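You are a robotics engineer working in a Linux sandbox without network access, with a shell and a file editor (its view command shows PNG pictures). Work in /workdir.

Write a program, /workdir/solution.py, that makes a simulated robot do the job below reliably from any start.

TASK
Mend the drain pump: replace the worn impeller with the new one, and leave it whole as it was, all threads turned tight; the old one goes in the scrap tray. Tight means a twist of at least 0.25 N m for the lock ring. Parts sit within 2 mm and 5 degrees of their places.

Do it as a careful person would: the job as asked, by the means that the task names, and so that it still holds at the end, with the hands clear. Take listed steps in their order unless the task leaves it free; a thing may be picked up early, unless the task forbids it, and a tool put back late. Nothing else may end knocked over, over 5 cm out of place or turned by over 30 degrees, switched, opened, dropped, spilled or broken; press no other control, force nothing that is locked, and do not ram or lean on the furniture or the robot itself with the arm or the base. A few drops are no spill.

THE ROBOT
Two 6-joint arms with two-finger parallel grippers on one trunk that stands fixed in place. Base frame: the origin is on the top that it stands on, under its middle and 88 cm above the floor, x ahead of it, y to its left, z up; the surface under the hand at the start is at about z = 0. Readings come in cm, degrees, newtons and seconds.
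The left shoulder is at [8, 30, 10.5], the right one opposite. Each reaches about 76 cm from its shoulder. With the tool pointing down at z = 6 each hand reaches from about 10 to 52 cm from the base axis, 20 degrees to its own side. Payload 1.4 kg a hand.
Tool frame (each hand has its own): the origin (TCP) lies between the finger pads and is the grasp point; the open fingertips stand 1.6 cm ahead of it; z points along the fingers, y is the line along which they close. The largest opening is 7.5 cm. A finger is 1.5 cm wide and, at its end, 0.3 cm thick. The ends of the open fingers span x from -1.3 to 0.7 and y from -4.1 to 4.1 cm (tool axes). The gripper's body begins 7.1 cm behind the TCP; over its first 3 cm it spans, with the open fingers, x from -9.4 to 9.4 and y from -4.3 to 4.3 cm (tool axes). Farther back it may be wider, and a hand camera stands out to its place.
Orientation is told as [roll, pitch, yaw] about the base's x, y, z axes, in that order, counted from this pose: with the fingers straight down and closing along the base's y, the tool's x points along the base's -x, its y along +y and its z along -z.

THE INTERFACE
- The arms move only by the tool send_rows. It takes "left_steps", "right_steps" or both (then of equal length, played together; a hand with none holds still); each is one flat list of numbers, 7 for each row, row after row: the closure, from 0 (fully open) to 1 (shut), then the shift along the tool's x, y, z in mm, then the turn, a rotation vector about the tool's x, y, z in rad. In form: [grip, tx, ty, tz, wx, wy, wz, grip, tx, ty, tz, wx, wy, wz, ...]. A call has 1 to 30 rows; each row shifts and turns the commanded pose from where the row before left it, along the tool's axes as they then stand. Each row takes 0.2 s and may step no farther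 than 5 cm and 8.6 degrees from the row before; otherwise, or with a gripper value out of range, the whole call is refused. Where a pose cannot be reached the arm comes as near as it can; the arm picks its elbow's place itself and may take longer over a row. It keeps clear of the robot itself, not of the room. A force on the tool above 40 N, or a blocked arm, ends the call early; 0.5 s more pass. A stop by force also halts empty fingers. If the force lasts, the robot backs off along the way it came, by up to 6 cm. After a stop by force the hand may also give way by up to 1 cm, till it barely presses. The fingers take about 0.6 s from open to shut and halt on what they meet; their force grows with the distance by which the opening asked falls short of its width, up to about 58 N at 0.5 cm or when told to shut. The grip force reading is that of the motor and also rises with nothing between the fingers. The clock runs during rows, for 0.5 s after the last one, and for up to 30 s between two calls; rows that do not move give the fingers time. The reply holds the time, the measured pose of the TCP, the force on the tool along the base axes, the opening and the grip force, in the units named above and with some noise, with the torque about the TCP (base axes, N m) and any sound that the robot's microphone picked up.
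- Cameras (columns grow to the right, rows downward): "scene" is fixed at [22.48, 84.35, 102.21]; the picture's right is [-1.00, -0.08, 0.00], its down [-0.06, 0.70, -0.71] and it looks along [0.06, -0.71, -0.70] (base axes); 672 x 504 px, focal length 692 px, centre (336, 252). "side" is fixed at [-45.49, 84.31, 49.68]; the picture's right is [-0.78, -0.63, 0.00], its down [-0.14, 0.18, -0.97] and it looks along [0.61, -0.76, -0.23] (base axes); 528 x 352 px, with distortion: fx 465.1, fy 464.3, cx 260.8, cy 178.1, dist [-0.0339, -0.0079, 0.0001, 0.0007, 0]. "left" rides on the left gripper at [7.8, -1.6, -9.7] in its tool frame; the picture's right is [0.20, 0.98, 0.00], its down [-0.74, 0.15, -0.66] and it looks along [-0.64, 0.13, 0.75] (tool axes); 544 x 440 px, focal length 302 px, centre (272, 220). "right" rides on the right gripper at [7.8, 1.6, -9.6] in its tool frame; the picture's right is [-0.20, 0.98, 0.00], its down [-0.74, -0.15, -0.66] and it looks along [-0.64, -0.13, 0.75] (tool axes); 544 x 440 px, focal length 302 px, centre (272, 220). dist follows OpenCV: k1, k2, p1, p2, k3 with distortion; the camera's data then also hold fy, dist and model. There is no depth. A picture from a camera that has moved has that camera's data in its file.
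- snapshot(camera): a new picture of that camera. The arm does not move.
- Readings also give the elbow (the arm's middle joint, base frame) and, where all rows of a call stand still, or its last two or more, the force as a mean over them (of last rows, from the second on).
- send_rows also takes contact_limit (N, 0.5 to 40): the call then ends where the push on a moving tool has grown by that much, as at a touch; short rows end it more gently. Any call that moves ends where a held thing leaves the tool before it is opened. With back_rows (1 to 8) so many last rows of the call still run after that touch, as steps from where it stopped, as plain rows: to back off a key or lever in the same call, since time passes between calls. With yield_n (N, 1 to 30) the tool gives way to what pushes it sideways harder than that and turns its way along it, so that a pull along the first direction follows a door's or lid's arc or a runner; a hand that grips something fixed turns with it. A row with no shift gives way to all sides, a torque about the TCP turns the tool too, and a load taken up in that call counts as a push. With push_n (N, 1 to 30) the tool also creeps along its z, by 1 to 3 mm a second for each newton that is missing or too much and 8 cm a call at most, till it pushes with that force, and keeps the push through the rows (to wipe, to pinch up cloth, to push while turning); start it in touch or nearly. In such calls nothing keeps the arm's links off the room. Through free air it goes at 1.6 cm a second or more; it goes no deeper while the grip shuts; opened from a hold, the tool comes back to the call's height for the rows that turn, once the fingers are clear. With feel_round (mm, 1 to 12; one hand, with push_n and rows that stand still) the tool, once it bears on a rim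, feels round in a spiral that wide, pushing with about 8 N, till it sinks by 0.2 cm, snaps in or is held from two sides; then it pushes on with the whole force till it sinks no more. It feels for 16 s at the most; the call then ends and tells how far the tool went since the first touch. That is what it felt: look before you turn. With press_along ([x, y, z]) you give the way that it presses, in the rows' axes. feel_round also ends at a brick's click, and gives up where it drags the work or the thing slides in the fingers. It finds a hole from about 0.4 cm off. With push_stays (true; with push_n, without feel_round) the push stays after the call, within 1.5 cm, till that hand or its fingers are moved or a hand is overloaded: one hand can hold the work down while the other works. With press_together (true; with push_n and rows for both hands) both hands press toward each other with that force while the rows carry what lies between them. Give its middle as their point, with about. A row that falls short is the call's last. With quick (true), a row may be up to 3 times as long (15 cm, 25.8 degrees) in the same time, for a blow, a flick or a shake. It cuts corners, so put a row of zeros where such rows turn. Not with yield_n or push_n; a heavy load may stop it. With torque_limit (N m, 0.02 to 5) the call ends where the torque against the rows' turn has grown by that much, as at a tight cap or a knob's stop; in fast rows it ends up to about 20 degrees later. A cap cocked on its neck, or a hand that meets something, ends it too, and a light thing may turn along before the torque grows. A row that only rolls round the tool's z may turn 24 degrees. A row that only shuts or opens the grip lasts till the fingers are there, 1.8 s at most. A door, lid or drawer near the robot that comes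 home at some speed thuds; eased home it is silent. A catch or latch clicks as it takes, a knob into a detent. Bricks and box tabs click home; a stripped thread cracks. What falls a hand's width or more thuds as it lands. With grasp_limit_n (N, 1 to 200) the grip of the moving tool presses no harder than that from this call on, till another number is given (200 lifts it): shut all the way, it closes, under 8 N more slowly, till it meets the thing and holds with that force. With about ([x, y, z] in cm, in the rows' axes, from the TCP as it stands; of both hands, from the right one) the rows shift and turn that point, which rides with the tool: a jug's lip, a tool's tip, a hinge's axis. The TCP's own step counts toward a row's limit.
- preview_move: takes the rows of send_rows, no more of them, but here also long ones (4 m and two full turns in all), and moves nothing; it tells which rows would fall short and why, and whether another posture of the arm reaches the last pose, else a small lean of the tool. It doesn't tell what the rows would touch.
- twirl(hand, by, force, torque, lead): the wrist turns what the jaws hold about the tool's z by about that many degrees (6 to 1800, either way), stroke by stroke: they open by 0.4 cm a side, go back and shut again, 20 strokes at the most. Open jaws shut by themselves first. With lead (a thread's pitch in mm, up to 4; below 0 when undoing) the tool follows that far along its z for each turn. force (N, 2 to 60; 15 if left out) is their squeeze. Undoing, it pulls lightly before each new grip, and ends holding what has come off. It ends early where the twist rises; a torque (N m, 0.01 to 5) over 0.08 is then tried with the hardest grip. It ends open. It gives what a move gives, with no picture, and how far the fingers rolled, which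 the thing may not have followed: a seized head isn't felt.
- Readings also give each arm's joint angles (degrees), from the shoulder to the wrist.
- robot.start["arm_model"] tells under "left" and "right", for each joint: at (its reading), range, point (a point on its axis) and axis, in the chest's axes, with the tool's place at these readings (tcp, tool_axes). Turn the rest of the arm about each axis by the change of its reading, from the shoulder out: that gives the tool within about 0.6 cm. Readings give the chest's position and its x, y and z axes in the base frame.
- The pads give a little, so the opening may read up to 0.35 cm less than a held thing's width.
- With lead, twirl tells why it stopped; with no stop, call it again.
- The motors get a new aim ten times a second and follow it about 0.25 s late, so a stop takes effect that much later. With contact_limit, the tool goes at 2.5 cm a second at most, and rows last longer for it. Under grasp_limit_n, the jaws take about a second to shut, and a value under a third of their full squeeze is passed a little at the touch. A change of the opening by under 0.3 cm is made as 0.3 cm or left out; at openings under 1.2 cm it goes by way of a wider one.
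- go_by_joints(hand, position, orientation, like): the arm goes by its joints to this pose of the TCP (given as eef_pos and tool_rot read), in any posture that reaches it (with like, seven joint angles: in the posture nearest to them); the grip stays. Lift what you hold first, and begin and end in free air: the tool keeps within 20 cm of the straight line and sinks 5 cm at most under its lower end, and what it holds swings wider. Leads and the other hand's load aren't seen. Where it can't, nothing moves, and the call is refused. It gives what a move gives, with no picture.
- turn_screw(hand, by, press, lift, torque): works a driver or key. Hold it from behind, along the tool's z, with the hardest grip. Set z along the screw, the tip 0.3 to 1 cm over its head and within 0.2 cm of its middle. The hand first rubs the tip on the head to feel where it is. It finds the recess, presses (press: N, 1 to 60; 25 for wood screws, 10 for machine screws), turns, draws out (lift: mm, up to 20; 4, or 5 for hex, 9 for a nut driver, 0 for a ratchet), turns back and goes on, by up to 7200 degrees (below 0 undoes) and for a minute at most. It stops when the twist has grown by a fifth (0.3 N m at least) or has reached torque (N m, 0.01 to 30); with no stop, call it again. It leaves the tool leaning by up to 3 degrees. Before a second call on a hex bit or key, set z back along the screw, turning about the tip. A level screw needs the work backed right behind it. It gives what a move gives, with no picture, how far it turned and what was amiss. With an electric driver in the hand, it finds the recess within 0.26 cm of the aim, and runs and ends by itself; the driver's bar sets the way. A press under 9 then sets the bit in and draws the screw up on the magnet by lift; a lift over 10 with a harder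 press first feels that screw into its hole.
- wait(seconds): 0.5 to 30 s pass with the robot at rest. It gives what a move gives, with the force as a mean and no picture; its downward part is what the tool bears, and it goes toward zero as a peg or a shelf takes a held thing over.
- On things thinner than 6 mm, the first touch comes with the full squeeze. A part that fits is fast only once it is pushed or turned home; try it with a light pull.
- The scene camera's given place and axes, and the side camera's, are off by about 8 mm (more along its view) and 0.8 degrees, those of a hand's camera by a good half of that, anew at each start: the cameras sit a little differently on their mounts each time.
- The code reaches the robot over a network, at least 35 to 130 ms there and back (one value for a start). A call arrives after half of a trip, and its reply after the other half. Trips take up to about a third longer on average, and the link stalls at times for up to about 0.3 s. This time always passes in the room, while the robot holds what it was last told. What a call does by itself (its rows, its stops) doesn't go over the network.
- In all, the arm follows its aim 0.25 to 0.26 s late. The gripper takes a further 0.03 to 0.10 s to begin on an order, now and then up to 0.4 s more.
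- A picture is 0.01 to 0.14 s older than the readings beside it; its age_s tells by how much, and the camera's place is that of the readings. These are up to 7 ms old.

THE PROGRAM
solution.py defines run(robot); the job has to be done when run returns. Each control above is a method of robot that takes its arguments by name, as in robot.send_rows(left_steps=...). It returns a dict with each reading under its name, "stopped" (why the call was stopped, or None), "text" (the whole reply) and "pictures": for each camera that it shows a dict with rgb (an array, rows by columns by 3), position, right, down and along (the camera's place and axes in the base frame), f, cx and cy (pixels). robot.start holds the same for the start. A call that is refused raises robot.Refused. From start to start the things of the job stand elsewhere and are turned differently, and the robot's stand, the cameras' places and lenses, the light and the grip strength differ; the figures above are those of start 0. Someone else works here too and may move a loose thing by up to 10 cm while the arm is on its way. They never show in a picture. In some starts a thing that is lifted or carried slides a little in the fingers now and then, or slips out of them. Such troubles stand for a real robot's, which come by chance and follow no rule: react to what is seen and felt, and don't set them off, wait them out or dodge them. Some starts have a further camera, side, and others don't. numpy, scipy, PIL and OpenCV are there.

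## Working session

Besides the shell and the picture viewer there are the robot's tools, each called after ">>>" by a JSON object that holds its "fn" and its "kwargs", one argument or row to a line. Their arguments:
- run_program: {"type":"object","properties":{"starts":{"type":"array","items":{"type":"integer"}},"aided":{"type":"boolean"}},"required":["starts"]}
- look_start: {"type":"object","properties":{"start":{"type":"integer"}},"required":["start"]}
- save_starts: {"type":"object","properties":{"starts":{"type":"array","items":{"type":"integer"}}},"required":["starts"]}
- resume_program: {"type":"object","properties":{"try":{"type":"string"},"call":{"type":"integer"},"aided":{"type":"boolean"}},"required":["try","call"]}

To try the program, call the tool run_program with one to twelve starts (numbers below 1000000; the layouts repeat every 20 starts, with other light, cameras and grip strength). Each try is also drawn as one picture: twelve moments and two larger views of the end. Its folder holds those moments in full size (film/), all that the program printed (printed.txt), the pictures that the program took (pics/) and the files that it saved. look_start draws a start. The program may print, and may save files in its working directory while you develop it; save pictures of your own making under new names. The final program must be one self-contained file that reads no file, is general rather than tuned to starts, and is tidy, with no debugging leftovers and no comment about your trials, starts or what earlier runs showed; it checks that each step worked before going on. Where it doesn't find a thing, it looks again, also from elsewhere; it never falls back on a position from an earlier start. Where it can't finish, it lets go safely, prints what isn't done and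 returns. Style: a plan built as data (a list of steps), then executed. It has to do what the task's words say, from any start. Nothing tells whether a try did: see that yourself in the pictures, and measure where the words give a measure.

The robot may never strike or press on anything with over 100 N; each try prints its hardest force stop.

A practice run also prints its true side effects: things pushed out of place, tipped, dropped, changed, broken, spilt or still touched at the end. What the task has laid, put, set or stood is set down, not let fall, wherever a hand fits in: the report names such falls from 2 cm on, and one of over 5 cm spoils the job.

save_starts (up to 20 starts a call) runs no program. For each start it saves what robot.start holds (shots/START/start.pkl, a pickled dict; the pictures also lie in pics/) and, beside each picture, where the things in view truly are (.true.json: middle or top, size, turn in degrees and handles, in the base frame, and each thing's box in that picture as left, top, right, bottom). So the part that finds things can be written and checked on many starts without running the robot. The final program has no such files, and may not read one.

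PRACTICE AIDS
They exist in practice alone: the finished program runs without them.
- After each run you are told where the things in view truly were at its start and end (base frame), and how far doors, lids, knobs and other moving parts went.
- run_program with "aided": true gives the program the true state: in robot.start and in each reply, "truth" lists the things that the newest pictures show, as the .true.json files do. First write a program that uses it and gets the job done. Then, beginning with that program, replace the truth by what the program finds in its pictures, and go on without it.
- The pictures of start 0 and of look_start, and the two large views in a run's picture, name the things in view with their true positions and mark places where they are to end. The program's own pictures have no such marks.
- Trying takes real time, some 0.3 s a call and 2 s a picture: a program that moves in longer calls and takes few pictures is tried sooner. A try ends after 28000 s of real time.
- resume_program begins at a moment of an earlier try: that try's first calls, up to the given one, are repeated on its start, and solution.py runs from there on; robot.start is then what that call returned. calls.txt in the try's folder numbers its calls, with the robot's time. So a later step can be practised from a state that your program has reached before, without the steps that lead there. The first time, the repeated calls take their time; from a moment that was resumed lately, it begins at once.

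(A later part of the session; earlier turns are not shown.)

```bash
cd /workdir && sed -n 420,800p core.py
```

```text
    @property
    def eye(self):
        """The world as the hand's camera has it."""
        return self.mount @ inv(self.tool)

    @property
    def load(self):
        return self.tool @ self.grasp

    def correct(self, true):
        """Takes on a measured tool pose as errors of the wrist's joints and a shift."""
        for _ in range(3):
            frame, rates = self.links.chain(self.angles + self.bias)
            self.bias[3:] += np.linalg.solve(rates[3:, 3:], turn_vector(true @ inv(frame)))
        self.offset += true[:3, 3] - self.tool[:3, 3]

    def heading(self, position):
        x, y = position[:2] - self.base
        return math.degrees(math.atan2(y, x))

    def angles_for(self, goal, near):
        angles = self.links.solve(shift(*-self.offset) @ goal, near + self.bias)
        return None if angles is None else angles - self.bias

    def reaches(self, *goals, margin=3.0):
        solutions = [self.angles_for(goal, self.links.home) for goal in goals]
        return all(angles is not None and np.all((angles > self.links.low + margin)
                                                 & (angles < self.links.high - margin)) for angles in solutions)

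    def aloft(self, tool, height):
        """The pose raised to a height, leaning back as little as the arm needs to get there."""
        raised = lifted(tool, max(0.0, height - tool[2, 3]))
        frame = standing(raised[:3, 3], self.heading(raised[:3, 3]))
        for lean in np.arange(0, 45, 2.5):
            leaning = frame @ turn(y=-lean) @ inv(frame) @ raised
            if self.reaches(leaning, margin=1.0):
                return leaning
        return raised

    def lookout(self, heading, tilt, reach=22.0):
        """A pose above the table, `heading` round from straight ahead toward the robot's middle."""
        return standing((*self.base, 16 + 0.25 * tilt), self.inward * heading) @ shift(reach) @ turn(y=-tilt) @ DOWN

    def send(self, rows, **options):
        """Plays rows and tells whether they were stopped."""
        closure = float(np.clip(1 - self.opening / FULL_GAP, 0, 1))
        for first in range(0, len(rows), 30):
            steps = [float(value) for row in rows[first:first + 30] for value in (closure, *row)]
            reply = self.robot.send_rows(**{self.side + "_steps": steps}, grasp_limit_n=self.squeeze, **options)
            read, stopped = self.take(reply), reply["stopped"] or "out of reach" in reply["text"]
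            if stopped:
                self.command = read
                self.friction.restart()
            if self.held and ("left the tool" in self.text or self.gap < self.held.width - 0.6):
                part, self.held = self.held, None
                raise Trouble(f"the {part.name} slipped from the fingers")
            if stopped:
                return True
        return False

    def row_to(self, goal):
        """The row that takes the commanded pose to `goal`. The robot leaves out minute steps, so these wait."""
        change = inv(self.command) @ goal
        move, spin = np.round(10 * change[:3, 3], 1), np.round(np.radians(turn_vector(change)), 3)
        move *= abs(move) > 0.25
        self.command = self.command @ shift(*move / 10) @ turn(*np.degrees(spin))
        return np.r_[move, spin]

    def follow(self, path, rest=2, touching=False, **options):
        """Moves through joint angles, leading each joint by its dead band, which moves in free air refine."""
        rows, lead, first, last = [], np.zeros(6), self.angles, self.angles
        for angles in path:
            lead, last = np.clip(lead + (angles - last) / 0.12, -1, 1), angles
            aim = np.clip(angles + self.friction.lag(lead), self.links.low, self.links.high)
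            start, goal = self.command, self.links.chain(aim)[0]
            count = steps_between(start, goal, 4.5, 8.0)
            for step in range(count):
                rows.append(self.row_to(between(start, goal, (step + 1) / count)))
        stopped = self.send(rows + [np.zeros(6)] * rest, **options)
        if rest and not touching and not stopped:
            moved = (abs(self.angles - first) > 0.2) & (abs(lead) == 1)
            self.friction.learn(lead, self.links.solve(self.command, aim) - self.angles, moved)
        return stopped

    def go(self, *goals, pace=2.5, spin=5.0, **options):
        """Moves the tool along straight lines through the poses."""
        if not self.reaches(goals[-1], margin=-1.5):
            raise Trouble(f"a pose is out of the {self.side} arm's reach")
        path, here = [self.angles], self.tool
        for goal in goals:
            count = steps_between(here, goal, pace, spin)
            for share in np.arange(1, count + 1) / count:
                if goal is goals[-1]:
                    share = (share + math.sin(share * math.pi / 2)) / 2
                path.append(self.angles_for(between(here, goal, share), path[-1]))
                if path[-1] is None:
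                    raise Trouble(f"the {self.side} arm cannot reach a pose on its way")
            here = goal
        return self.follow(path[1:], **options)

    def bring(self, *places, **options):
        """Moves the held part through the poses."""
        return self.go(*[place @ inv(self.grasp) for place in places], **options)

    def bear_down(self, angles, force):
        """Pushes straight down, aiming each joint as far beyond `angles` as the force will bend it back."""
        give = -self.links.chain(angles + self.bias)[1][2] * force * GIVE
        return self.follow([angles + give], rest=3, touching=True)

    def relax(self):
        """Stops pressing: aims at where the arm is."""
        self.follow([self.angles], rest=0)

    def grip(self, opening, squeeze=None):
        self.opening, self.squeeze = opening, squeeze or self.squeeze
        self.send([np.zeros(6)] * 3)

    def look(self):
        return View(self.robot.snapshot(camera=self.side)["pictures"][self.side])

    def blinkers(self, load=True):
        """What the gripper and its load hide from the camera."""
        held = placed(self.held.pieces, self.grasp) if self.held and load else []
        return placed(held + fingers(self.gap), self.mount, measured=False)

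    def calibrate(self, view):
        """Finds from the open fingers how the camera sits on the hand."""
        offsets = grid(*[np.linspace(-1.6, 1.6, 33)] * 2, np.linspace(-2.7, 2.7, 19))
        start, _ = view.scan(fingers(self.gap), self.mount, offsets)
        fit = view.fit(fingers(self.gap), start, [0.3, 0.3, 0.4, 0.25, 0.25, 0.25], pivot=1.0, reach=12)
        fit = view.fit(fingers(self.gap), fit.pose, [0.3, 0.3, 0.4, 0.1, 0.1, 0.1], pivot=1.0, reach=5)
        self.calibrated = fit.share > 0.5
        if self.calibrated:
            self.mount = fit.pose


# ---------------------------------------------------------------- the job

TRIES = 4
PINCH_DEPTH = 0.9
BENT_ELBOW = 45.0
TWIST_AIM, TWIST_LEAST = 0.95, 0.75  # N m as read; the joints' friction and the rubbing cover take a part of it
RESTS = {"right": -20.0, "left": 35.0}  # how far to the left of the pump an idle hand waits
STROKE = (35.0, 145.0)  # headings of the hand, from the pump's x axis, between which the fingers miss the spout
STROKE_RISE = PITCH * (STROKE[1] - STROKE[0]) / 360


def holding(part, tilt):
    """The tool's pose in the frame of a part that it holds, leaning back by `tilt`."""
    return shift(z=part.pinch) @ turn(y=-tilt) @ DOWN @ shift(z=-PINCH_DEPTH)


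def centred(grasp):
    """A part's pose in the tool frame, once the closing fingers have drawn it to their middle and squared it up."""
    return shift(grasp[0, 3], 0, grasp[2, 3]) @ turn(y=math.degrees(math.atan2(grasp[0, 2], grasp[2, 2])))


@lru_cache(maxsize=None)
def hand_points(gap, swing):
    """Points on the fingers, gripper, camera and wrist motor in the tool frame, with the hand rolled by `swing`."""
    def box(low, high):
        return grid(*[np.linspace(a, b, 7) for a, b in zip(low, high)])

    share = np.linspace(0, 1, 4)[:, None, None]
    points = [(p.points[:4] + share * (p.points[4:] - p.points[:4])).reshape(-1, 3) for p in fingers(gap)[:4]]
    side = max(4.5, gap / 2 + 2.7)
    motor = carry(shift(-4.4) @ turn(z=swing), box((-11.1, -3.5, -21), (3.4, 3.5, -13)))
    return np.vstack([*points, box((-9.4, -side, -10), (0.8, side, -5.5)), box((7, -3, -12), (10.5, 3, -8.5)), motor])


class Job:
    """What is known of the scene, and the steps of the work. Each step can be taken up again where it failed."""

    def __init__(self, robot):
        self.right, self.left = Arm(robot, "right"), Arm(robot, "left")
        self.pump = self.tray = self.tight_height = None
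        self.stack = {part: part.seat for part in (WORN, TRAP, COVER, RING)}  # what is on the pump, and how high
        self.places = {}  # what stands about, and where

    # ---- keeping clear

    def other(self, arm):
        return self.left if arm is self.right else self.right

    def room(self, arm, points, but):
        """The least distance from the points to the other arm, the things about and the bounds of the board."""
        boxes = [(self.pump, low, high) for low, high in PUMP_BOXES]
        boxes += [(shift(*each.base), (-5.5, -5.5, 0), (5.5, 5.5, 25)) for each in (self.right, self.left)]
        boxes.append((self.pump @ shift(y=RESTS[self.other(arm).side]), (-40, -8, 12), (20, 8, 60)))
        if self.tray is not None and but is not WORN:
            boxes.append((self.tray, (-4.25, -5.5, 0), (4.25, 5.5, 2.2)))
        boxes += [(place, (-p.radius, -p.radius, 0), (p.radius, p.radius, p.height))
                  for p, place in self.places.items() if p is not but]
        x, y, z = carry(inv(self.pump), points).T
        distances = [(BOARD_X[1] + 2.5 + 0.45 * z - x).min(), (BOARD_Y[1] + 2 - abs(y)).min()]
        for frame, low, high in boxes:
            local = carry(inv(frame), points)
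            distances.append(norm(local - np.clip(local, low, high), axis=1).min())
        return min(distances)

    def travel(self, arm, goal):
        """Goes up, across and down to a pose, high enough for the hand and its load to pass over the pump."""
        arm.resting = True
        if not self.other(arm).resting:
            self.withdraw(self.other(arm))
        arm.resting = False
        tops = [height + part.height for part, height in self.stack.items()]
        if arm.held:
            height = max([RIM] + tops) + 1.8 + arm.grasp[2, 3]
        else:
            height = max([COVER.seat + COVER.height] + tops) + 3.3
        if arm.go(arm.aloft(arm.tool, height), arm.aloft(goal, height), goal, rest=3):
            raise Trouble(f"the {arm.side} arm was stopped on its way")

    def withdraw(self, arm):
        aside = arm.inward * (self.pump[1, 3] + RESTS[arm.side] - arm.base[1])
        self.travel(arm, arm.lookout(np.clip(math.degrees(aside / 20), 0, 25), 15, reach=20))
        arm.resting = True

    def part_room(self, arm, part, position):
        return self.room(arm, position + lathe((part.radius, 0.5)), but=part)

    def hand_room(self, arm, part, place, hold):
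        swing = round(bearing(place) - arm.heading(place[:3, 3]))
        return self.room(arm, carry(place @ hold, hand_points(part.opening, swing)), but=part)

    def approaches(self, arm, part, position, hold, least):
        """The ways for a hand to get at a part with room to spare, as a rating and the part's pose, turned to suit."""
        for swing in range(-90, 91, 30):
            place = standing(position, arm.heading(position) + swing)
            room = self.hand_room(arm, part, place, hold)
            if room > least:
                yield min(room, 2.5) - abs(swing) / 100, place

    def parking_spot(self, arm, part):
        """A free place on the board, handy for the arm and well within its reach."""
        spots = grid(np.arange(BOARD_X[0] + 3.5, BOARD_X[1] - 3), np.arange(-24, 25), [BOARD_TOP])
        hold, rated = self.hold(arm, part), []
        for position in carry(self.pump, spots):
            free = self.part_room(arm, part, position)
            way = norm(position - self.pump[:3, 3]) + norm(position[:2] - arm.base)
            if free > 1.0:
                rated += [(min(rating, free) - way / 25, place)
                          for rating, place in self.approaches(arm, part, position, hold, least=0.8)]
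        for _, place in sorted(rated, key=lambda entry: -entry[0]):
            if arm.reaches(place @ hold, margin=7.0):
                return place
        raise Trouble(f"there is no room for the {part.name}")

    def best_grasp(self, part):
        """The arm, the part's pose and the hold with which a standing part is best picked up."""
        position, rated = self.places[part][:3, 3], []
        for (rank, arm), lean in itertools.product(enumerate(self.arms_for(part)), (0, 10, -10, -20)):
            hold = self.hold(arm, part, lean)
            rated += [(min(rating, 1.2) + rating / 100 - 0.6 * rank - abs(lean - 3) / 12, arm, place, hold)
                      for rating, place in self.approaches(arm, part, position, hold, least=0.0)]
        for _, arm, place, hold in sorted(rated, key=lambda entry: -entry[0]):
            if arm.reaches(place @ hold):
                return arm, place, hold
        raise Trouble(f"no hand gets at the {part.name}")

    def over_pump(self, arm, height):
        return standing((*self.pump[:2, 3], height), arm.heading(self.pump[:3, 3]))

    def hold(self, arm, part, lean=0.0):
        """How the hand takes a part: leaning back as far as it must to lift it over the pump, and `lean` more."""
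        for tilt in np.arange(10.0, 46.0, 2.5):
            goal = self.over_pump(arm, part.entry + 2.2) @ holding(part, tilt)
            if arm.reaches(goal) and arm.angles_for(goal, arm.links.home)[2] > BENT_ELBOW:
                return holding(part, tilt + lean)
        raise Trouble(f"the {arm.side} hand does not reach over the pump")

    # ---- looking

    def pump_pieces(self):
        if not self.stack:
            return PUMP
        part, height = list(self.stack.items())[-1]
        pieces = PUMP + placed(part.pieces, shift(z=height), measured=part in (TRAP, COVER) or height == RING.seat)
        return pieces + placed(TUBE_ABOVE_RING, shift(z=COVER.seat)) if part is RING else pieces

    def survey(self, arm, *lookout):
        """A picture of the table from one of the hand's lookouts."""
        arm.opening = 0.0 if arm.held else FULL_GAP
        self.travel(arm, arm.lookout(*lookout))
        view = arm.look()
        if not arm.calibrated:
            arm.calibrate(view)
        return view

    def sight_pump(self, arm, view=None):
        """Measures from the pump's outline where the hand truly is."""
        view, pieces, before = view or arm.look(), self.pump_pieces(), arm.blinkers()
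        fit = Fit(None, 0, 0)
        if arm.bias.any():
            fit = view.fit(pieces, arm.eye @ self.pump, [0.4, 0.4, 0.4, 0.7, 0.7, 0.7], pivot=11, before=before)
        if fit.share < 0.65:
            near = [self.pump @ shift(x, y) for x, y in grid((-5, 0, 5), (-5, 0, 5))]
            fit = max(fit, *view.search(pieces, arm.eye, near, [1, 1, 1.5, 3, 3, 3], pivot=11, before=before),
                      key=lambda f: f.support)
        if fit.share < 0.4 or fit.support < 50:
            raise Trouble("the pump is not where it was")
        arm.correct(self.pump @ inv(fit.pose) @ arm.mount)
        return view

    def sight_load(self, arm, view):
        """Measures how the held part sits between the fingers."""
        part, before = arm.held, arm.blinkers(load=False)
        if part is COVER:
            before += placed(SHADED_MOUTH, arm.mount @ arm.grasp)
        fit = view.fit(part.pieces, arm.mount @ arm.grasp, [0.2, 0.03, 0.2, 0.7, 1.5, 0.01], part.pinch, before=before)
        if fit.share < 0.55:
            slid = [arm.grasp @ shift(x, 0, z + part.pinch) @ turn(y=lean) @ shift(z=-part.pinch)
                    for x, z, lean in grid((-0.4, 0, 0.4), (-0.6, 0, 0.4), (-20, -10, 0, 10, 20))]
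            fit = max(fit, *view.search(part.pieces, arm.mount, slid, [0.3, 0.03, 0.3, 0.7, 6, 0.01], span=0.05,
                                        pivot=part.pinch, before=before, tries=5), key=lambda f: f.support * f.share)
        if fit.share > 0.45:
            arm.grasp = inv(arm.mount) @ fit.pose
        return fit

    def sight_seated(self, arm, part, view, least=0.4):
        """The pose of a part that is on the pump, or None."""
        pieces, before = part.pieces, arm.blinkers()
        if part in (WORN, NEW):  # only the stem shows well, and it looks larger against the dark housing
            pieces = placed(pieces[:2], np.eye(4), measured=False) + placed(pieces[2:], np.diag([1.11, 1.11, 1.025, 1]))
        if part is RING:
            before = placed(TUBE_ABOVE_RING, arm.eye @ lifted(self.pump, COVER.seat), measured=False) + before
        fits = [view.fit(pieces, arm.eye @ lifted(self.pump, height), [0.07, 0.07, 0.5, 2, 2, 0.01],
                         pivot=part.height / 2, before=before)
                for height in np.arange(part.seat, part.seat + 2.2, 0.5)]
        fit = max(fits, key=lambda f: f.support)
        return inv(arm.eye) @ fit.pose if fit.share > least else None

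    def sight_loose(self, arm, part, view, guesses, least=0.5):
        """The pose of a part that stands near one of the guesses, and not where another one does, or None."""
        for fit in view.search(part.pieces, arm.eye, guesses, [1, 1, 0.4, 1.5, 1.5, 0.01], pivot=part.pinch,
                               before=arm.blinkers()):
            place = inv(arm.eye) @ fit.pose
            taken = any(norm((place - spot)[:2, 3]) < part.radius + other.radius - 1.5
                        for other, spot in self.places.items() if other is not part)
            if fit.share > least and fit.support > 14 and abs(place[2, 3] - guesses[0][2, 3]) < 2 and not taken:
                return place
        return None

    def sight_tray(self, arm, view, spots):
        """Tells whether the tray stands near one of the spots, and notes where."""
        guesses = [spot @ turn(z=yaw) for spot in spots for yaw in (-60, -30, 0, 30, 60, 90)]
        fit = view.search(TRAY, arm.eye, guesses, [2, 2, 0.3, 0.7, 0.7, 15], before=arm.blinkers())[0]
        if fit.share < 0.55 or fit.support < 50:
            return False
        self.tray = inv(arm.eye) @ fit.pose
        return True

    def board_grid(self):
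        spots = grid(np.arange(BOARD_X[0] + 1, BOARD_X[1] + 2, 5), np.arange(BOARD_Y[0], BOARD_Y[1] + 1, 5))
        return [self.pump @ shift(x, y, BOARD_TOP) for x, y in spots]

    def find_pump(self):
        arm = self.right
        top = placed(RING.pieces, shift(z=RING.seat)) + placed(TUBE_ABOVE_RING, shift(z=COVER.seat))
        spots = [shift(x, y) for x, y in grid(np.arange(17, 48, 5), np.arange(-30, 16, 5))]
        for heading in (48, 25, 65):
            view = self.survey(arm, heading, 22)
            fit = view.search(top, arm.eye, spots, [2, 2, 1, 3, 3, 0.01], pivot=12, before=arm.blinkers())[0]
            x, y, _ = carry(inv(arm.eye) @ fit.pose, [0, 0, 12])
            turns = [standing((x, y, 0), yaw) for yaw in range(0, 360, 10)]
            fit = view.search(self.pump_pieces(), arm.eye, turns, [1.5, 1.5, 1.5, 4, 4, 6], span=1.5, pivot=8,
                              before=arm.blinkers(), tries=5)[0]
            if arm.calibrated and fit.share > 0.55 and fit.support > 120:
                seen = inv(arm.eye) @ fit.pose
                x, y, _ = carry(seen, [0, 0, 12])
                self.pump = standing((x, y, 0), bearing(seen))
                arm.correct(self.pump @ inv(fit.pose) @ arm.mount)
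                return
        raise Trouble("the pump was not found")

    def aim_left_hand(self):
        """Lets the left hand, too, measure itself against the pump."""
        arm = self.left
        for aside in (0, -12, 12):
```

```bash
cd /workdir && sed -n 800,1151p core.py; cat dev.py
```

```text
        for aside in (0, -12, 12):
            view = self.survey(arm, aside - arm.heading(self.pump[:3, 3]), 25, norm(self.pump[:2, 3] - arm.base) - 11)
            if arm.calibrated:
                self.sight_pump(arm, view)
                return
        raise Trouble("the left camera does not show the fingers")

    def find_tray(self):
        for heading in (15, 35, 55):
            view = self.survey(self.right, heading, 15)
            if self.sight_tray(self.right, view, self.board_grid()):
                return view
        raise Trouble("the scrap tray was not found")

    def scrap_share(self):
        """The share of the tray that has the worn impeller's colour."""
        view, arm = self.find_tray(), self.right
        shown = view.paint(placed(TRAY, arm.eye @ self.tray) + arm.blinkers())[0] == 0
        inside = cv2.erode(shown.astype(np.uint8), np.ones((9, 9))) > 0
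        return (likeness(view.rgb[inside], "brown") > 0.5).sum() / max(inside.sum(), 1)

    def arms_for(self, part):
        return (self.left, self.right) if part is NEW else (self.right, self.left)

    def find(self, part):
        """Looks for a part unless its place is known: from one lookout after another, and then on the pump."""
        if part in self.stack or part in self.places or part in (self.right.held, self.left.held):
            return
        for arm in self.arms_for(part):
            for heading, tilt in ((35, 15), (60, 15), (15, 15), (30, 0), (65, 0)):
                place = self.sight_loose(arm, part, self.survey(arm, heading, tilt), self.board_grid())
                if place is not None:
                    self.places[part] = place
                    return
        arm = self.right
        self.travel(arm, self.over_pump(arm, part.entry + 2.0) @ self.hold(arm, part))
        seen = self.sight_seated(arm, part, self.sight_pump(arm), least=0.6)
        if seen is None:
            raise Trouble(f"the {part.name} was not found")
        self.stack[part] = seen[2, 3]

    # ---- handling

    def close_on(self, arm, part, hold, locate):
        """Brings the open fingers round a part, looking again at each stage, and takes it."""
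        for above in (1.9, 0.6, 0.0, 0.0, 0.0, None):
            place = locate()
            miss = (inv(place @ hold) @ arm.tool)[:3, 3]
            if np.all(abs(miss) < [0.17, 0.12, 0.17]) or above is None:
                break
            arm.go(lifted(place @ hold, above), pace=1.0)
        if norm(miss) > 0.5:
            raise Trouble(f"the hand does not get to the {part.name}")
        arm.relax()
        arm.grip(0.0, squeeze=30)
        if abs(arm.gap - part.width) > 0.4:
            arm.grip(part.opening)
            raise Trouble(f"the fingers missed the {part.name}")
        self.stack.pop(part, None)
        self.places.pop(part, None)
        arm.held, arm.grasp = part, centred(inv(arm.tool) @ place)

    def let_go(self, arm, rise):
        part, arm.held = arm.held, None
        arm.relax()
        arm.grip(part.opening)
        arm.go(arm.aloft(arm.tool, arm.tool[2, 3] + rise), pace=1.5)

    def lift_off(self, arm, part):
        """Takes the topmost part from the pump and holds it above it."""
        place, hold = self.over_pump(arm, self.stack[part]), self.hold(arm, part)
        arm.opening = part.opening
        self.travel(arm, lifted(place @ hold, part.entry + 2.0 - place[2, 3]))

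        def locate():
            self.sight_pump(arm)
            return place

        self.close_on(arm, part, hold, locate)
        arm.bring(self.over_pump(arm, part.entry + 1.5), pace=0.6)
        self.sight_load(arm, arm.look())

    def pick_up(self, part):
        """Takes a part from where it stands with a hand that has room there, and returns that arm."""
        arm, place, hold = self.best_grasp(part)

        def locate():
            seen = self.sight_loose(arm, part, arm.look(), [self.places.pop(part)])
            if seen is None:
                raise Trouble(f"the {part.name} is not where it was")
            self.places[part] = seen
            return seen @ turn(z=bearing(inv(seen) @ place))

        arm.opening = max(part.opening, 4.0)
        self.travel(arm, lifted(place @ hold, 5.0))
        self.close_on(arm, part, hold, locate)
        arm.bring(lifted(arm.load, 1.0), pace=0.5, rest=0)
        return arm

    def take(self, part):
        """Gets a part into a hand, from wherever it is, and returns that arm."""
        self.find(part)
        if part in self.stack:
            self.lift_off(self.right, part)
        for arm in (self.right, self.left):
            if arm.held is part:
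                return arm
        return self.pick_up(part)

    def carry_over(self, arm, place):
        """Carries the held part to above a place, looks what is there now and tells whether the tray is."""
        self.travel(arm, lifted(place, 4.5) @ inv(arm.grasp))
        view, spots = arm.look(), [standing((*place[:2, 3] + step, BOARD_TOP)) for step in grid(*[(-5, 0, 5)] * 2)]
        self.sight_load(arm, view)
        for part in self.places:
            seen = self.sight_loose(arm, part, view, spots, least=0.7)
            self.places[part] = self.places[part] if seen is None else seen
        return self.sight_tray(arm, view, spots)

    def set_down(self, arm, place):
        """Feels the held part down onto a place below it and sees that it stands."""
        part = arm.held
        arm.bring(lifted(place, 3.0), lifted(place, 0.4), pace=0.8)
        for _ in range(5):
            height = arm.load[2, 3]
            arm.bring(lifted(place, height - place[2, 3] - 0.5), pace=0.25, touching=True)
            if height - arm.load[2, 3] < 0.15:
                break
        if abs(arm.load[2, 3] - place[2, 3]) > 0.9:
            raise Trouble(f"the {part.name} does not come down to its place")
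        place = pose(place[:3, :3], arm.load[:3, 3])
        self.let_go(arm, 3.5)
        seen = self.sight_loose(arm, part, arm.look(), [place])
        if seen is None:
            raise Trouble(f"the {part.name} does not stand where it was put")
        self.places[part] = seen

    def park(self, arm):
        """Sets the held part down on a free place."""
        part = arm.held
        place = self.parking_spot(arm, part)
        self.carry_over(arm, place)
        if min(self.part_room(arm, part, place[:3, 3]), self.hand_room(arm, part, place, self.hold(arm, part))) <= 0:
            raise Trouble(f"something stands where the {part.name} was to go")
        self.set_down(arm, place)

    def press_home(self, arm):
        """Pushes the held impeller down its shaft, harder and harder, till it snaps on."""
        arm.grip(0.0, squeeze=200)
        angles = arm.angles
        for force in (7, 12, 16, 20, 24, 28, 32):
            arm.bear_down(angles, force)
            snapped = "snap" in arm.text
            if snapped:
                break
        arm.bear_down(angles, 2)
        return snapped

    def lower_onto_pump(self, arm):
        """Centres the held part over the pump by sight, lowers it to its seat and lets go."""
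        part = arm.held
        seat = part.seat + THREAD * (part is RING)
        self.travel(arm, self.over_pump(arm, part.entry + 2.0) @ inv(arm.grasp))
        self.sight_load(arm, self.sight_pump(arm))
        for above in (1.3, 0.8, 0.5, 0.4, 0.35, 0.3, 0.25):
            arm.bring(self.over_pump(arm, part.entry + above), rest=3)
            self.sight_load(arm, self.sight_pump(arm))
            if above < 0.8 and norm(arm.load[:2, 3] - self.pump[:2, 3]) < 0.08:
                break
        arm.bring(self.over_pump(arm, seat - 0.15), pace=0.25, rest=3, touching=True)
        snapped = "snap" in arm.text
        self.sight_pump(arm)
        if arm.load[2, 3] > seat + 0.5 or part is NEW and not (snapped or self.press_home(arm)):
            arm.bring(self.over_pump(arm, part.entry + 1.5), pace=0.6)
            raise Trouble(f"the {part.name} does not go home")
        self.let_go(arm, part.entry + 2.0 - seat)
        self.stack[part] = seat
        seen = self.sight_seated(arm, part, self.sight_pump(arm))
        if seen is None or abs(seen[2, 3] - seat) > 0.3 or slant(seen) > 4:
            raise Trouble(f"the {part.name} does not sit right")

    # ---- the lock ring

    def ring_pose(self, heading):
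        return self.pump @ shift(z=self.stack[RING]) @ turn(z=heading) @ holding(RING, 0.0)

    def swing(self, end, **options):
        """Turns the right hand round the pump's axis."""
        start = bearing(inv(self.pump) @ self.right.tool @ DOWN)
        headings = np.linspace(start, end, math.ceil(abs(end - start) / 5) + 1)[1:]
        return self.right.go(*map(self.ring_pose, headings), spin=6.0, **options)

    def round_ring(self):
        """Brings the open fingers down round the ring."""
        arm = self.right
        arm.opening = FULL_GAP
        self.travel(arm, self.over_pump(arm, RING.entry + 2.0) @ self.hold(arm, RING))
        for above, tilt in ((2.5, 8.0), (0.0, 0.0)):
            self.sight_pump(arm)
            arm.go(self.over_pump(arm, self.stack[RING] + above) @ holding(RING, tilt), pace=1.2)
        self.sight_pump(arm)

    def ring_height(self):
        seen = self.sight_seated(self.right, RING, self.sight_pump(self.right))
        if seen is None:
            raise Trouble("the lock ring is not on the pump")
        return seen[2, 3]

    def grip_ring(self, heading, squeeze=45):
        arm = self.right
        arm.go(self.ring_pose(heading))
        arm.relax()
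        arm.grip(0.0, squeeze)
        if abs(arm.gap - RING.width) > 0.4:
            arm.grip(FULL_GAP)
            raise Trouble("the fingers missed the lock ring")

    def open_round_ring(self):
        self.right.relax()
        self.right.grip(FULL_GAP)

    def wind_tight(self):
        """Turns the seated ring on in small steps and tells whether the twist has got well above what is asked."""
        arm, start, twist = self.right, 115.0, 0.0
        self.swing(start)
        self.sight_pump(arm)
        self.grip_ring(start, squeeze=200)
        for heading in np.arange(start - 4, start - 55, -2.5):
            arm.go(self.ring_pose(heading), rest=4, touching=True)
            twist, slipping = max(twist, arm.torque[2]), arm.gap < RING.width - 0.3
            if twist > TWIST_AIM or slipping:
                break
        self.open_round_ring()
        return twist > TWIST_LEAST

    # ---- the steps

    def undo_ring(self):
        start, end = STROKE
        self.round_ring()
        for _ in range(12):
            self.swing(start)
            height = self.ring_height()
            self.tight_height = self.tight_height or height
            if height - self.tight_height > THREAD - 0.17 and self.stack[RING] == RING.seat + THREAD:
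                return
            self.grip_ring(start)
            self.swing(end, touching=True)
            self.open_round_ring()
            self.stack[RING] = min(self.stack[RING] + STROKE_RISE, RING.seat + THREAD)
        raise Trouble("the lock ring does not come loose")

    def tighten_ring(self):
        end, start = STROKE
        self.round_ring()
        for _ in range(12):
            self.swing(start)
            self.ring_height()
            self.grip_ring(start)
            seated = self.swing(end, touching=True, torque_limit=0.25)
            self.open_round_ring()
            self.stack[RING] = max(self.stack[RING] - STROKE_RISE, RING.seat)
            if seated and self.wind_tight():
                if abs(self.ring_height() - self.tight_height) > 0.15:
                    raise Trouble("the lock ring binds before it is down")
                return
        raise Trouble("the lock ring does not get tight")

    def set_aside(self, part):
        self.find(part)
        if part not in self.places:
            self.park(self.take(part))

    def scrap(self, part):
        def floor():
            position = carry(self.tray, [0, 0, TRAY_FLOOR])
            return standing(position, arm.heading(position))

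        if self.scrap_share() > 0.015 and part not in self.stack and self.right.held is not part:
            return
        arm = self.take(part)
        if not self.carry_over(arm, floor()):
            raise Trouble("the scrap tray is not where it was")
        self.set_down(arm, floor())

    def put_on(self, part):
        arm = self.take(part)
        if not arm.reaches(self.over_pump(arm, part.entry + 2.0) @ inv(arm.grasp), margin=0.0):
            self.park(arm)
            arm = self.take(part)
        self.lower_onto_pump(arm)

    def clear_hands(self):
        for arm in (self.right, self.left):
            if not arm.resting:
                self.withdraw(arm)

    def attempt(self, step, *arguments):
        """Does a step, taking it up again a few times if it runs into trouble."""
        for left in reversed(range(TRIES)):
            try:
                return step(self, *arguments)
            except Trouble as trouble:
                print(f"  {trouble}")
                if not left:
                    raise

    def give_up(self, troubles):
        """Sets down what is held and takes the hands away, as far as that can be done."""
        for arm in (self.right, self.left) * TRIES:
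            with suppress(*troubles):
                if arm.held:
                    self.park(arm)
                elif arm.opening == 0.0:
                    arm.relax()
                    arm.grip(FULL_GAP)
        if self.pump is not None:
            with suppress(*troubles):
                self.clear_hands()


PLAN = [
    ("find the pump", Job.find_pump),
    ("find the scrap tray", Job.find_tray),
    ("measure the left hand against the pump", Job.aim_left_hand),
    ("find the new impeller", Job.find, NEW),
    ("undo the lock ring", Job.undo_ring),
    ("set the lock ring aside", Job.set_aside, RING),
    ("set the inlet cover aside", Job.set_aside, COVER),
    ("set the coin trap aside", Job.set_aside, TRAP),
    ("put the worn impeller in the scrap tray", Job.scrap, WORN),
    ("fit the new impeller", Job.put_on, NEW),
    ("fit the coin trap", Job.put_on, TRAP),
    ("fit the inlet cover", Job.put_on, COVER),
    ("put the lock ring on", Job.put_on, RING),
    ("turn the lock ring tight", Job.tighten_ring),
    ("see that the worn impeller lies in the scrap tray", Job.scrap, WORN),
    ("clear the hands", Job.clear_hands),
]


def run(robot):
    job, troubles = Job(robot), (Trouble, robot.Refused)
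    for number, (name, step, *arguments) in enumerate(PLAN):
        print(name)
        try:
            job.attempt(step, *arguments)
        except troubles:
            job.give_up(troubles)
            print("Not done: " + "; ".join(entry[0] for entry in PLAN[number:]))
            return
    print("The pump is mended.")
import sys,json,pickle,time,os,traceback,importlib.util,numpy as np,cv2
sys.path.insert(0,'/workdir')
import core as c
np.set_printoptions(precision=2,suppress=True,linewidth=250)
CFG=json.load(open('/workdir/devcfg.json'))
OUT=open('log.txt','w')
def log(*a): print(*a,file=OUT,flush=True)
SHORT={'lock ring':'R','inlet cover':'C','coin trap':'T','worn impeller':'W','new impeller':'N','drain pump':'P','scrap tray':'S'}
STD=('time_s','left_','right_','chest','right joints','left joints')
class Proxy:
    def __init__(s,r): s.r=r;s.start=r.start;s.Refused=r.Refused;s.n=CFG.get('call',0);s.prev={};s.job=None;s.snaps=[]
    def __getattr__(s,name):
        def f(**kw):
            r=getattr(s.r,name)(**kw);s.n+=1
            T={SHORT[t['name']]:(tuple(t['centre']),t['yaw'],t['tilt']) for t in r.get('truth',[]) if t['name'] in SHORT}
            ch=' '.join(f"{k}{list(v[0])}y{v[1]:.0f}t{v[2]}" for k,v in T.items() if s.prev.get(k)!=v);s.prev.update(T)
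            if name=='preview_move':
                log(f"#{s.n} preview {r['text'][:200]}");return r
            if name=='snapshot':
                log(f"#{s.n} snap {kw['camera']} {ch}");return r
            h='left' if 'left_steps' in kw else 'right';st=kw.get(h+'_steps',[0])
            ex=[l for l in r['text'].split('\n') if l and not l.startswith(STD)] if r['stopped'] or 'reach' in r['text'] or 'sound' in r['text'] or 'hear' in r['text'] else ''
            if ex: ex=' | '.join(ex).replace('the commanded pose is now the measured one','RESET').replace('(right hand)','').replace('(left hand)','')
            fr=[f.name for f in traceback.extract_stack() if f.filename.endswith('core.py')]
            log(f"#{s.n} t{r['time_s']:.0f} {h[0]} {'/'.join(fr[-5:-2]) if fr[-2:]!=['grip','send'] else 'grip'} n{len(st)//7} p{r[h+'_eef_pos']} F{r[h+'_ft_force']} T{r[h+'_torque']} g{r[h+'_finger_gap']}/{r[h+'_gripper_force']} {ch} {ex or ''}")
            return r
        return f
NF=[0]
ofit=c.View.fit
def fit(self,pieces,guess,spread,pivot=0.0,behind=(),before=(),reach=10,**kw):
    f=ofit(self,pieces,guess,spread,pivot,behind,before,reach,**kw)
    self.__dict__.setdefault('fits',[]).append((pieces,guess,spread,pivot,behind,before,reach,f));return f
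c.View.fit=fit
VIEWS=[]
olook=c.Arm.look
def look(self,*a,**k):
    v=olook(self,*a,**k);VIEWS.append((self.robot.n,v,self.mount.copy(),self.tool,self.gap,self.side,dict(self.robot.prev)));flush(2);return v
c.Arm.look=look
def flush(keep=0):
    os.makedirs('fits',exist_ok=True)
    while len(VIEWS)>keep:
        n,v,mount,tool,gap,side,truth=VIEWS.pop(0)
        pickle.dump(dict(n=n,fits=v.__dict__.get('fits',[]),mount=mount,tool=tool,gap=gap,side=side,truth=truth,rgb=(v.rgb*255+.5).astype(np.uint8),focal=v.focal,centre=v.centre,camera=v.camera),open(f'fits/{n:03d}.pkl','wb'))
def P(T): return 'None' if T is None else f"{T[:3,3]} ax{np.degrees(T[:2,2]).round(1)}"
def wrap(name,fn):
    if not hasattr(c.Job,name): return
    o=getattr(c.Job,name)
    def w(self,*a,**k):
        r=o(self,*a,**k)
        try: log('      ',name,fn(self,r,*a))
        except Exception as e: log('      ',name,'logerr',e)
        return r
    setattr(c.Job,name,w)
def lastfit(v,n=1):
    f=max((x[-1] for x in v.fits[-n:]),key=lambda f:f.support*f.share);return f"sup{f.support:.0f} sh{f.share:.2f}"
rel=lambda j,T: None if T is None else c.shift(-j.pump[0,3],-j.pump[1,3])@T
wrap('sight_pump',lambda j,r,arm,*a: f"{lastfit(r)} off{arm.offset} bias{arm.bias[3:]} tcp{rel(j,arm.tool)[:3,3]}")
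wrap('sight_load',lambda j,r,arm,*a: f"sup{r.support:.0f} sh{r.share:.2f} grasp{arm.grasp[:3,3]} pitch{np.degrees(np.arcsin(arm.grasp[0,2])):.1f} at{P(rel(j,arm.load))}")
wrap('sight_seated',lambda j,r,arm,part,v,*a: P(rel(j,r))+' '+lastfit(v,5))
wrap('sight_loose',lambda j,r,arm,part,v,*a: f"{part.name} {P(r)} {lastfit(v,3)}")
wrap('sight_tray',lambda j,r,arm,v,*a: f'{r} {P(j.tray)} {lastfit(v,3)}')
wrap('scrap_share',lambda j,r: f'{r:.3f}')
wrap('best_grasp',lambda j,r,*a: f'{r[0].side} swing{c.bearing(r[1])-r[0].heading(r[1][:3,3]):.0f} tilt{180-c.slant(r[2]):.0f}')
PARTS={p.name:p for p in(c.WORN,c.NEW,c.TRAP,c.COVER,c.RING)}
class Pk(pickle.Pickler):
    def persistent_id(s,o): return o.name if isinstance(o,c.Part) else 'robot' if isinstance(o,Proxy) else None
def run(robot):
    px=Proxy(robot);first=0;c.print=lambda *a:(print(px.n,*a),log('!!',*a))
    if CFG.get('ckpt'):
        class Un(pickle.Unpickler):
            def persistent_load(s,k): return px if k=='robot' else PARTS[k]
        first,job=Un(open('/workdir/runs/'+CFG['ckpt'],'rb')).load()
    else: job=c.Job(px)
    t0=time.time();plan=c.PLAN
    try:
        if CFG.get('script'):
            exec(open('/workdir/'+CFG['script']).read(),dict(globals(),job=job,px=px));plan=[]
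        for k,(name,step,*args) in list(enumerate(plan))[first:CFG.get('stop',99)]:
            Pk(open(f'ck{k:02d}_{px.n}.pkl','wb')).dump((k,job));log('==',k,name,f'{time.time()-t0:.0f}s',job.right.friction.state.T.ravel())
            (job.attempt(getattr(c.Job,step.__name__),*args) if hasattr(job,'attempt') else step(job,*args))
        print('done',px.n,f'{time.time()-t0:.0f}s')
    except Exception as e:
        log(traceback.format_exc());print('FAILED',px.n,repr(e))
    flush()
```

```bash
cd /workdir && cp core.py core_v5.py && cat wb.py && cat ds2.py && cat t17.py && cat err.py && ls runs | tail -40
```

```text
import glob,os,sys,pickle,numpy as np,cv2,core as c,sf
from numpy.linalg import inv
def warm(p): p=np.asarray(p);return (p[...,0]-p[...,2])/(p.max(-1)+.02)
def tint(p): p=np.asarray(p);return (p[...,1]-(p[...,0]+p[...,2])/2)/(p.max(-1)+.02)
rows=[]
for run in sorted(os.path.basename(r) for r in glob.glob('runs/0[23][049]_*') if r[5:8] in('029','030','034')):
    S={}
    for f in sorted(glob.glob(f'runs/{run}/fits/*.pkl')):
        v,d=sf.load(run,os.path.basename(f)[:-4]);s=S.setdefault(d['side'],dict(fin=[],board=[],white=[],first=None))
        fing=c.placed(c.fingers(d['gap'])[:4],d['mount'])
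        m=cv2.erode((v.paint(fing)[0]>=0).astype(np.uint8),np.ones((9,9)))>0
        if d['gap']>7 and m.sum()>100:
            s['fin'].append(v.rgb[m].mean(0))
        for pieces,guess,spread,pivot,behind,before,reach,ft in d['fits']:
            if pieces[0].stuff=='white' and len(pieces)==3 and ft.share>.75 and ft.support>25 and spread[0]==1:
                shown=v.paint(c.placed(pieces,ft.pose)+list(before))[0]
                ins=cv2.erode(((shown>=0)&(shown<(2 if pieces[2].stuff=='bore' else 3))).astype(np.uint8),np.ones((5,5)))>0
                al=((shown>=0)&(shown<3)).astype(np.uint8)
                out=(cv2.dilate(al,np.ones((21,21)))>0)&~(cv2.dilate(al,np.ones((7,7)))>0)&(shown<0)
                if ins.sum()>30: s['white'].append(np.median(v.rgb[ins],0));s['board'].append(np.median(v.rgb[out],0))
                break
    for side,s in S.items():
        if not s['fin']: continue
        F=np.array(s['fin']);W=np.median(s['white'],0) if s['white'] else np.full(3,np.nan);B=np.median(s['board'],0) if s['board'] else np.full(3,np.nan)
        rows.append((run,side,F[0],np.median(F,0),W,B))
        print(f"{run:16s}{side[0]} fin {F[0].max():.2f} w{warm(F[0]):+.2f} med{warm(np.median(F,0)):+.2f} t{tint(F[0]):+.2f} | white {W.max():.2f} w{warm(W):+.2f} t{tint(W):+.2f} | board {B.max():.2f} w{warm(B):+.2f} t{tint(B):+.2f}")
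pickle.dump(rows,open('wb.pkl','wb'))
import glob,pickle,numpy as np,core as c,sf,re
np.set_printoptions(precision=2,suppress=True,linewidth=220)
def kind(f):
    p=f[0];s=p[0].stuff;sp=list(f[2])
    n={'white':'C' if len(p)==3 and p[2].stuff=='bore' else 'N','brown':'W','blue':'T','yellow':'R' if len(p)==1 else 'top','plate':'P','red':'S','dark':'F'}[s]
    if n in 'CNWTR': n+={0.03:'h',0.07:'s',1:'o'}[sp[1]]
    return n
def index(runs):
    out=[]
    for run in runs:
        for p in sorted(glob.glob(f'/workdir/runs/{run}/fits/*.pkl')):
            d=pickle.load(open(p,'rb'));g={}
            for i,f in enumerate(d['fits']): g.setdefault(kind(f),[]).append((f[-1].support*f[-1].share,i,f[-1].share))
            for k,v in g.items(): b=max(v);out.append((run,d['n'],k,b[1],b[2]))
    return out
if __name__=='__main__':
    import sys
    runs=sorted(r.split('/')[-1] for a in sys.argv[1:] for r in glob.glob(f'/workdir/runs/{a}*'))
    I=index(runs);pickle.dump(I,open('index.pkl','wb'));print(len(I))
from ds2 import *
import sys
I=pickle.load(open('index.pkl','rb'))
for kind_ in sys.argv[1:]:
    R=[]
    for run,n,k,i,sh in I:
        if k!=kind_ or sh<0.4: continue
        v,d=sf.load(run,n);pieces,guess,spread,pivot,behind,before,reach,f=d['fits'][i]
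        g=v.fit(pieces,guess,spread,pivot,behind,before,reach)
        R.append((f.share,g.share,c.norm(g.pose[:3,3]-f.pose[:3,3]),run,n))
    a=np.array([r[:3] for r in R]);print(kind_,len(R),'old',np.percentile(a[:,0],[0,5,50]),'new',np.percentile(a[:,1],[0,5,50]),'move',np.percentile(a[:,2],[50,95,100]))
    print('   worst',[(r[3][-2:],r[4],round(r[0],2),round(r[1],2)) for r in sorted(R,key=lambda r:r[1])[:8]])
import re,glob,sys,numpy as np,os
np.set_printoptions(precision=2,suppress=True,linewidth=220)
H={'N':1.75,'T':1.35,'C':1.8,'R':1.0};STEP={9:'N',10:'T',11:'C',12:'R'}
out={}
for f in sorted(sum([glob.glob(f'runs/{r}*/log.txt') for r in sys.argv[1:]],[])):
    step=0;T={};cur='';E={}
    for l in open(f):
        if l.startswith('=='): step=int(l.split()[1])
        for k,v in re.findall(r'([RCTWNP])\[([^]]*)\]y',l): T[k]=np.array(eval(v))
        m=re.match(r'#\d+ t\d+ ([lr]) (\S+)',l)
        if m: side,cur=m.groups()
        m=re.search(r'sight_load .* pitch(\S+) at\[([^]]*)\]',l)
        if m and step in STEP and 'lower_onto_pump/bring' in cur:
            k=STEP[step];est=np.array(m.group(2).split(),float);tr=T[k]-[*T['P'][:2],H[k]]
            d=T['P'][:2]-[6,30 if side=='l' else -30];d/=np.linalg.norm(d);e=tr-est
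            E.setdefault((k,side),[]).append([e[:2]@d,e[:2]@[-d[1],d[0]],e[2],-float(m.group(1))])
    for (k,side),v in E.items(): out.setdefault((k,side),[]).append((f[5:-8],np.mean(v,0),len(v)))
for key,v in sorted(out.items()):
    a=np.array([x[1] for x in v]);print(key,len(v),'mean',a.mean(0),'sd',a.std(0))
    if key[0]=='N':
        for r,m,n in sorted(v,key=lambda x:x[1][3]): print('    ',r,m,n)
026_start9
027_start1
028_start1
029_start20
029_start22
029_start24
029_start25
029_start26
029_start27
029_start28
029_start30
029_start31
029_start32
029_start34
029_start37
030_start20
030_start21
030_start23
030_start31
030_start33
030_start35
030_start36
030_start38
030_start39
030_start46
030_start48
031_start23
032_start23
033_start23
034_start10051
034_start1040
034_start2041
034_start3042
034_start36
034_start38
034_start4043
034_start5044
034_start6045
034_start7047
034_start9050
```

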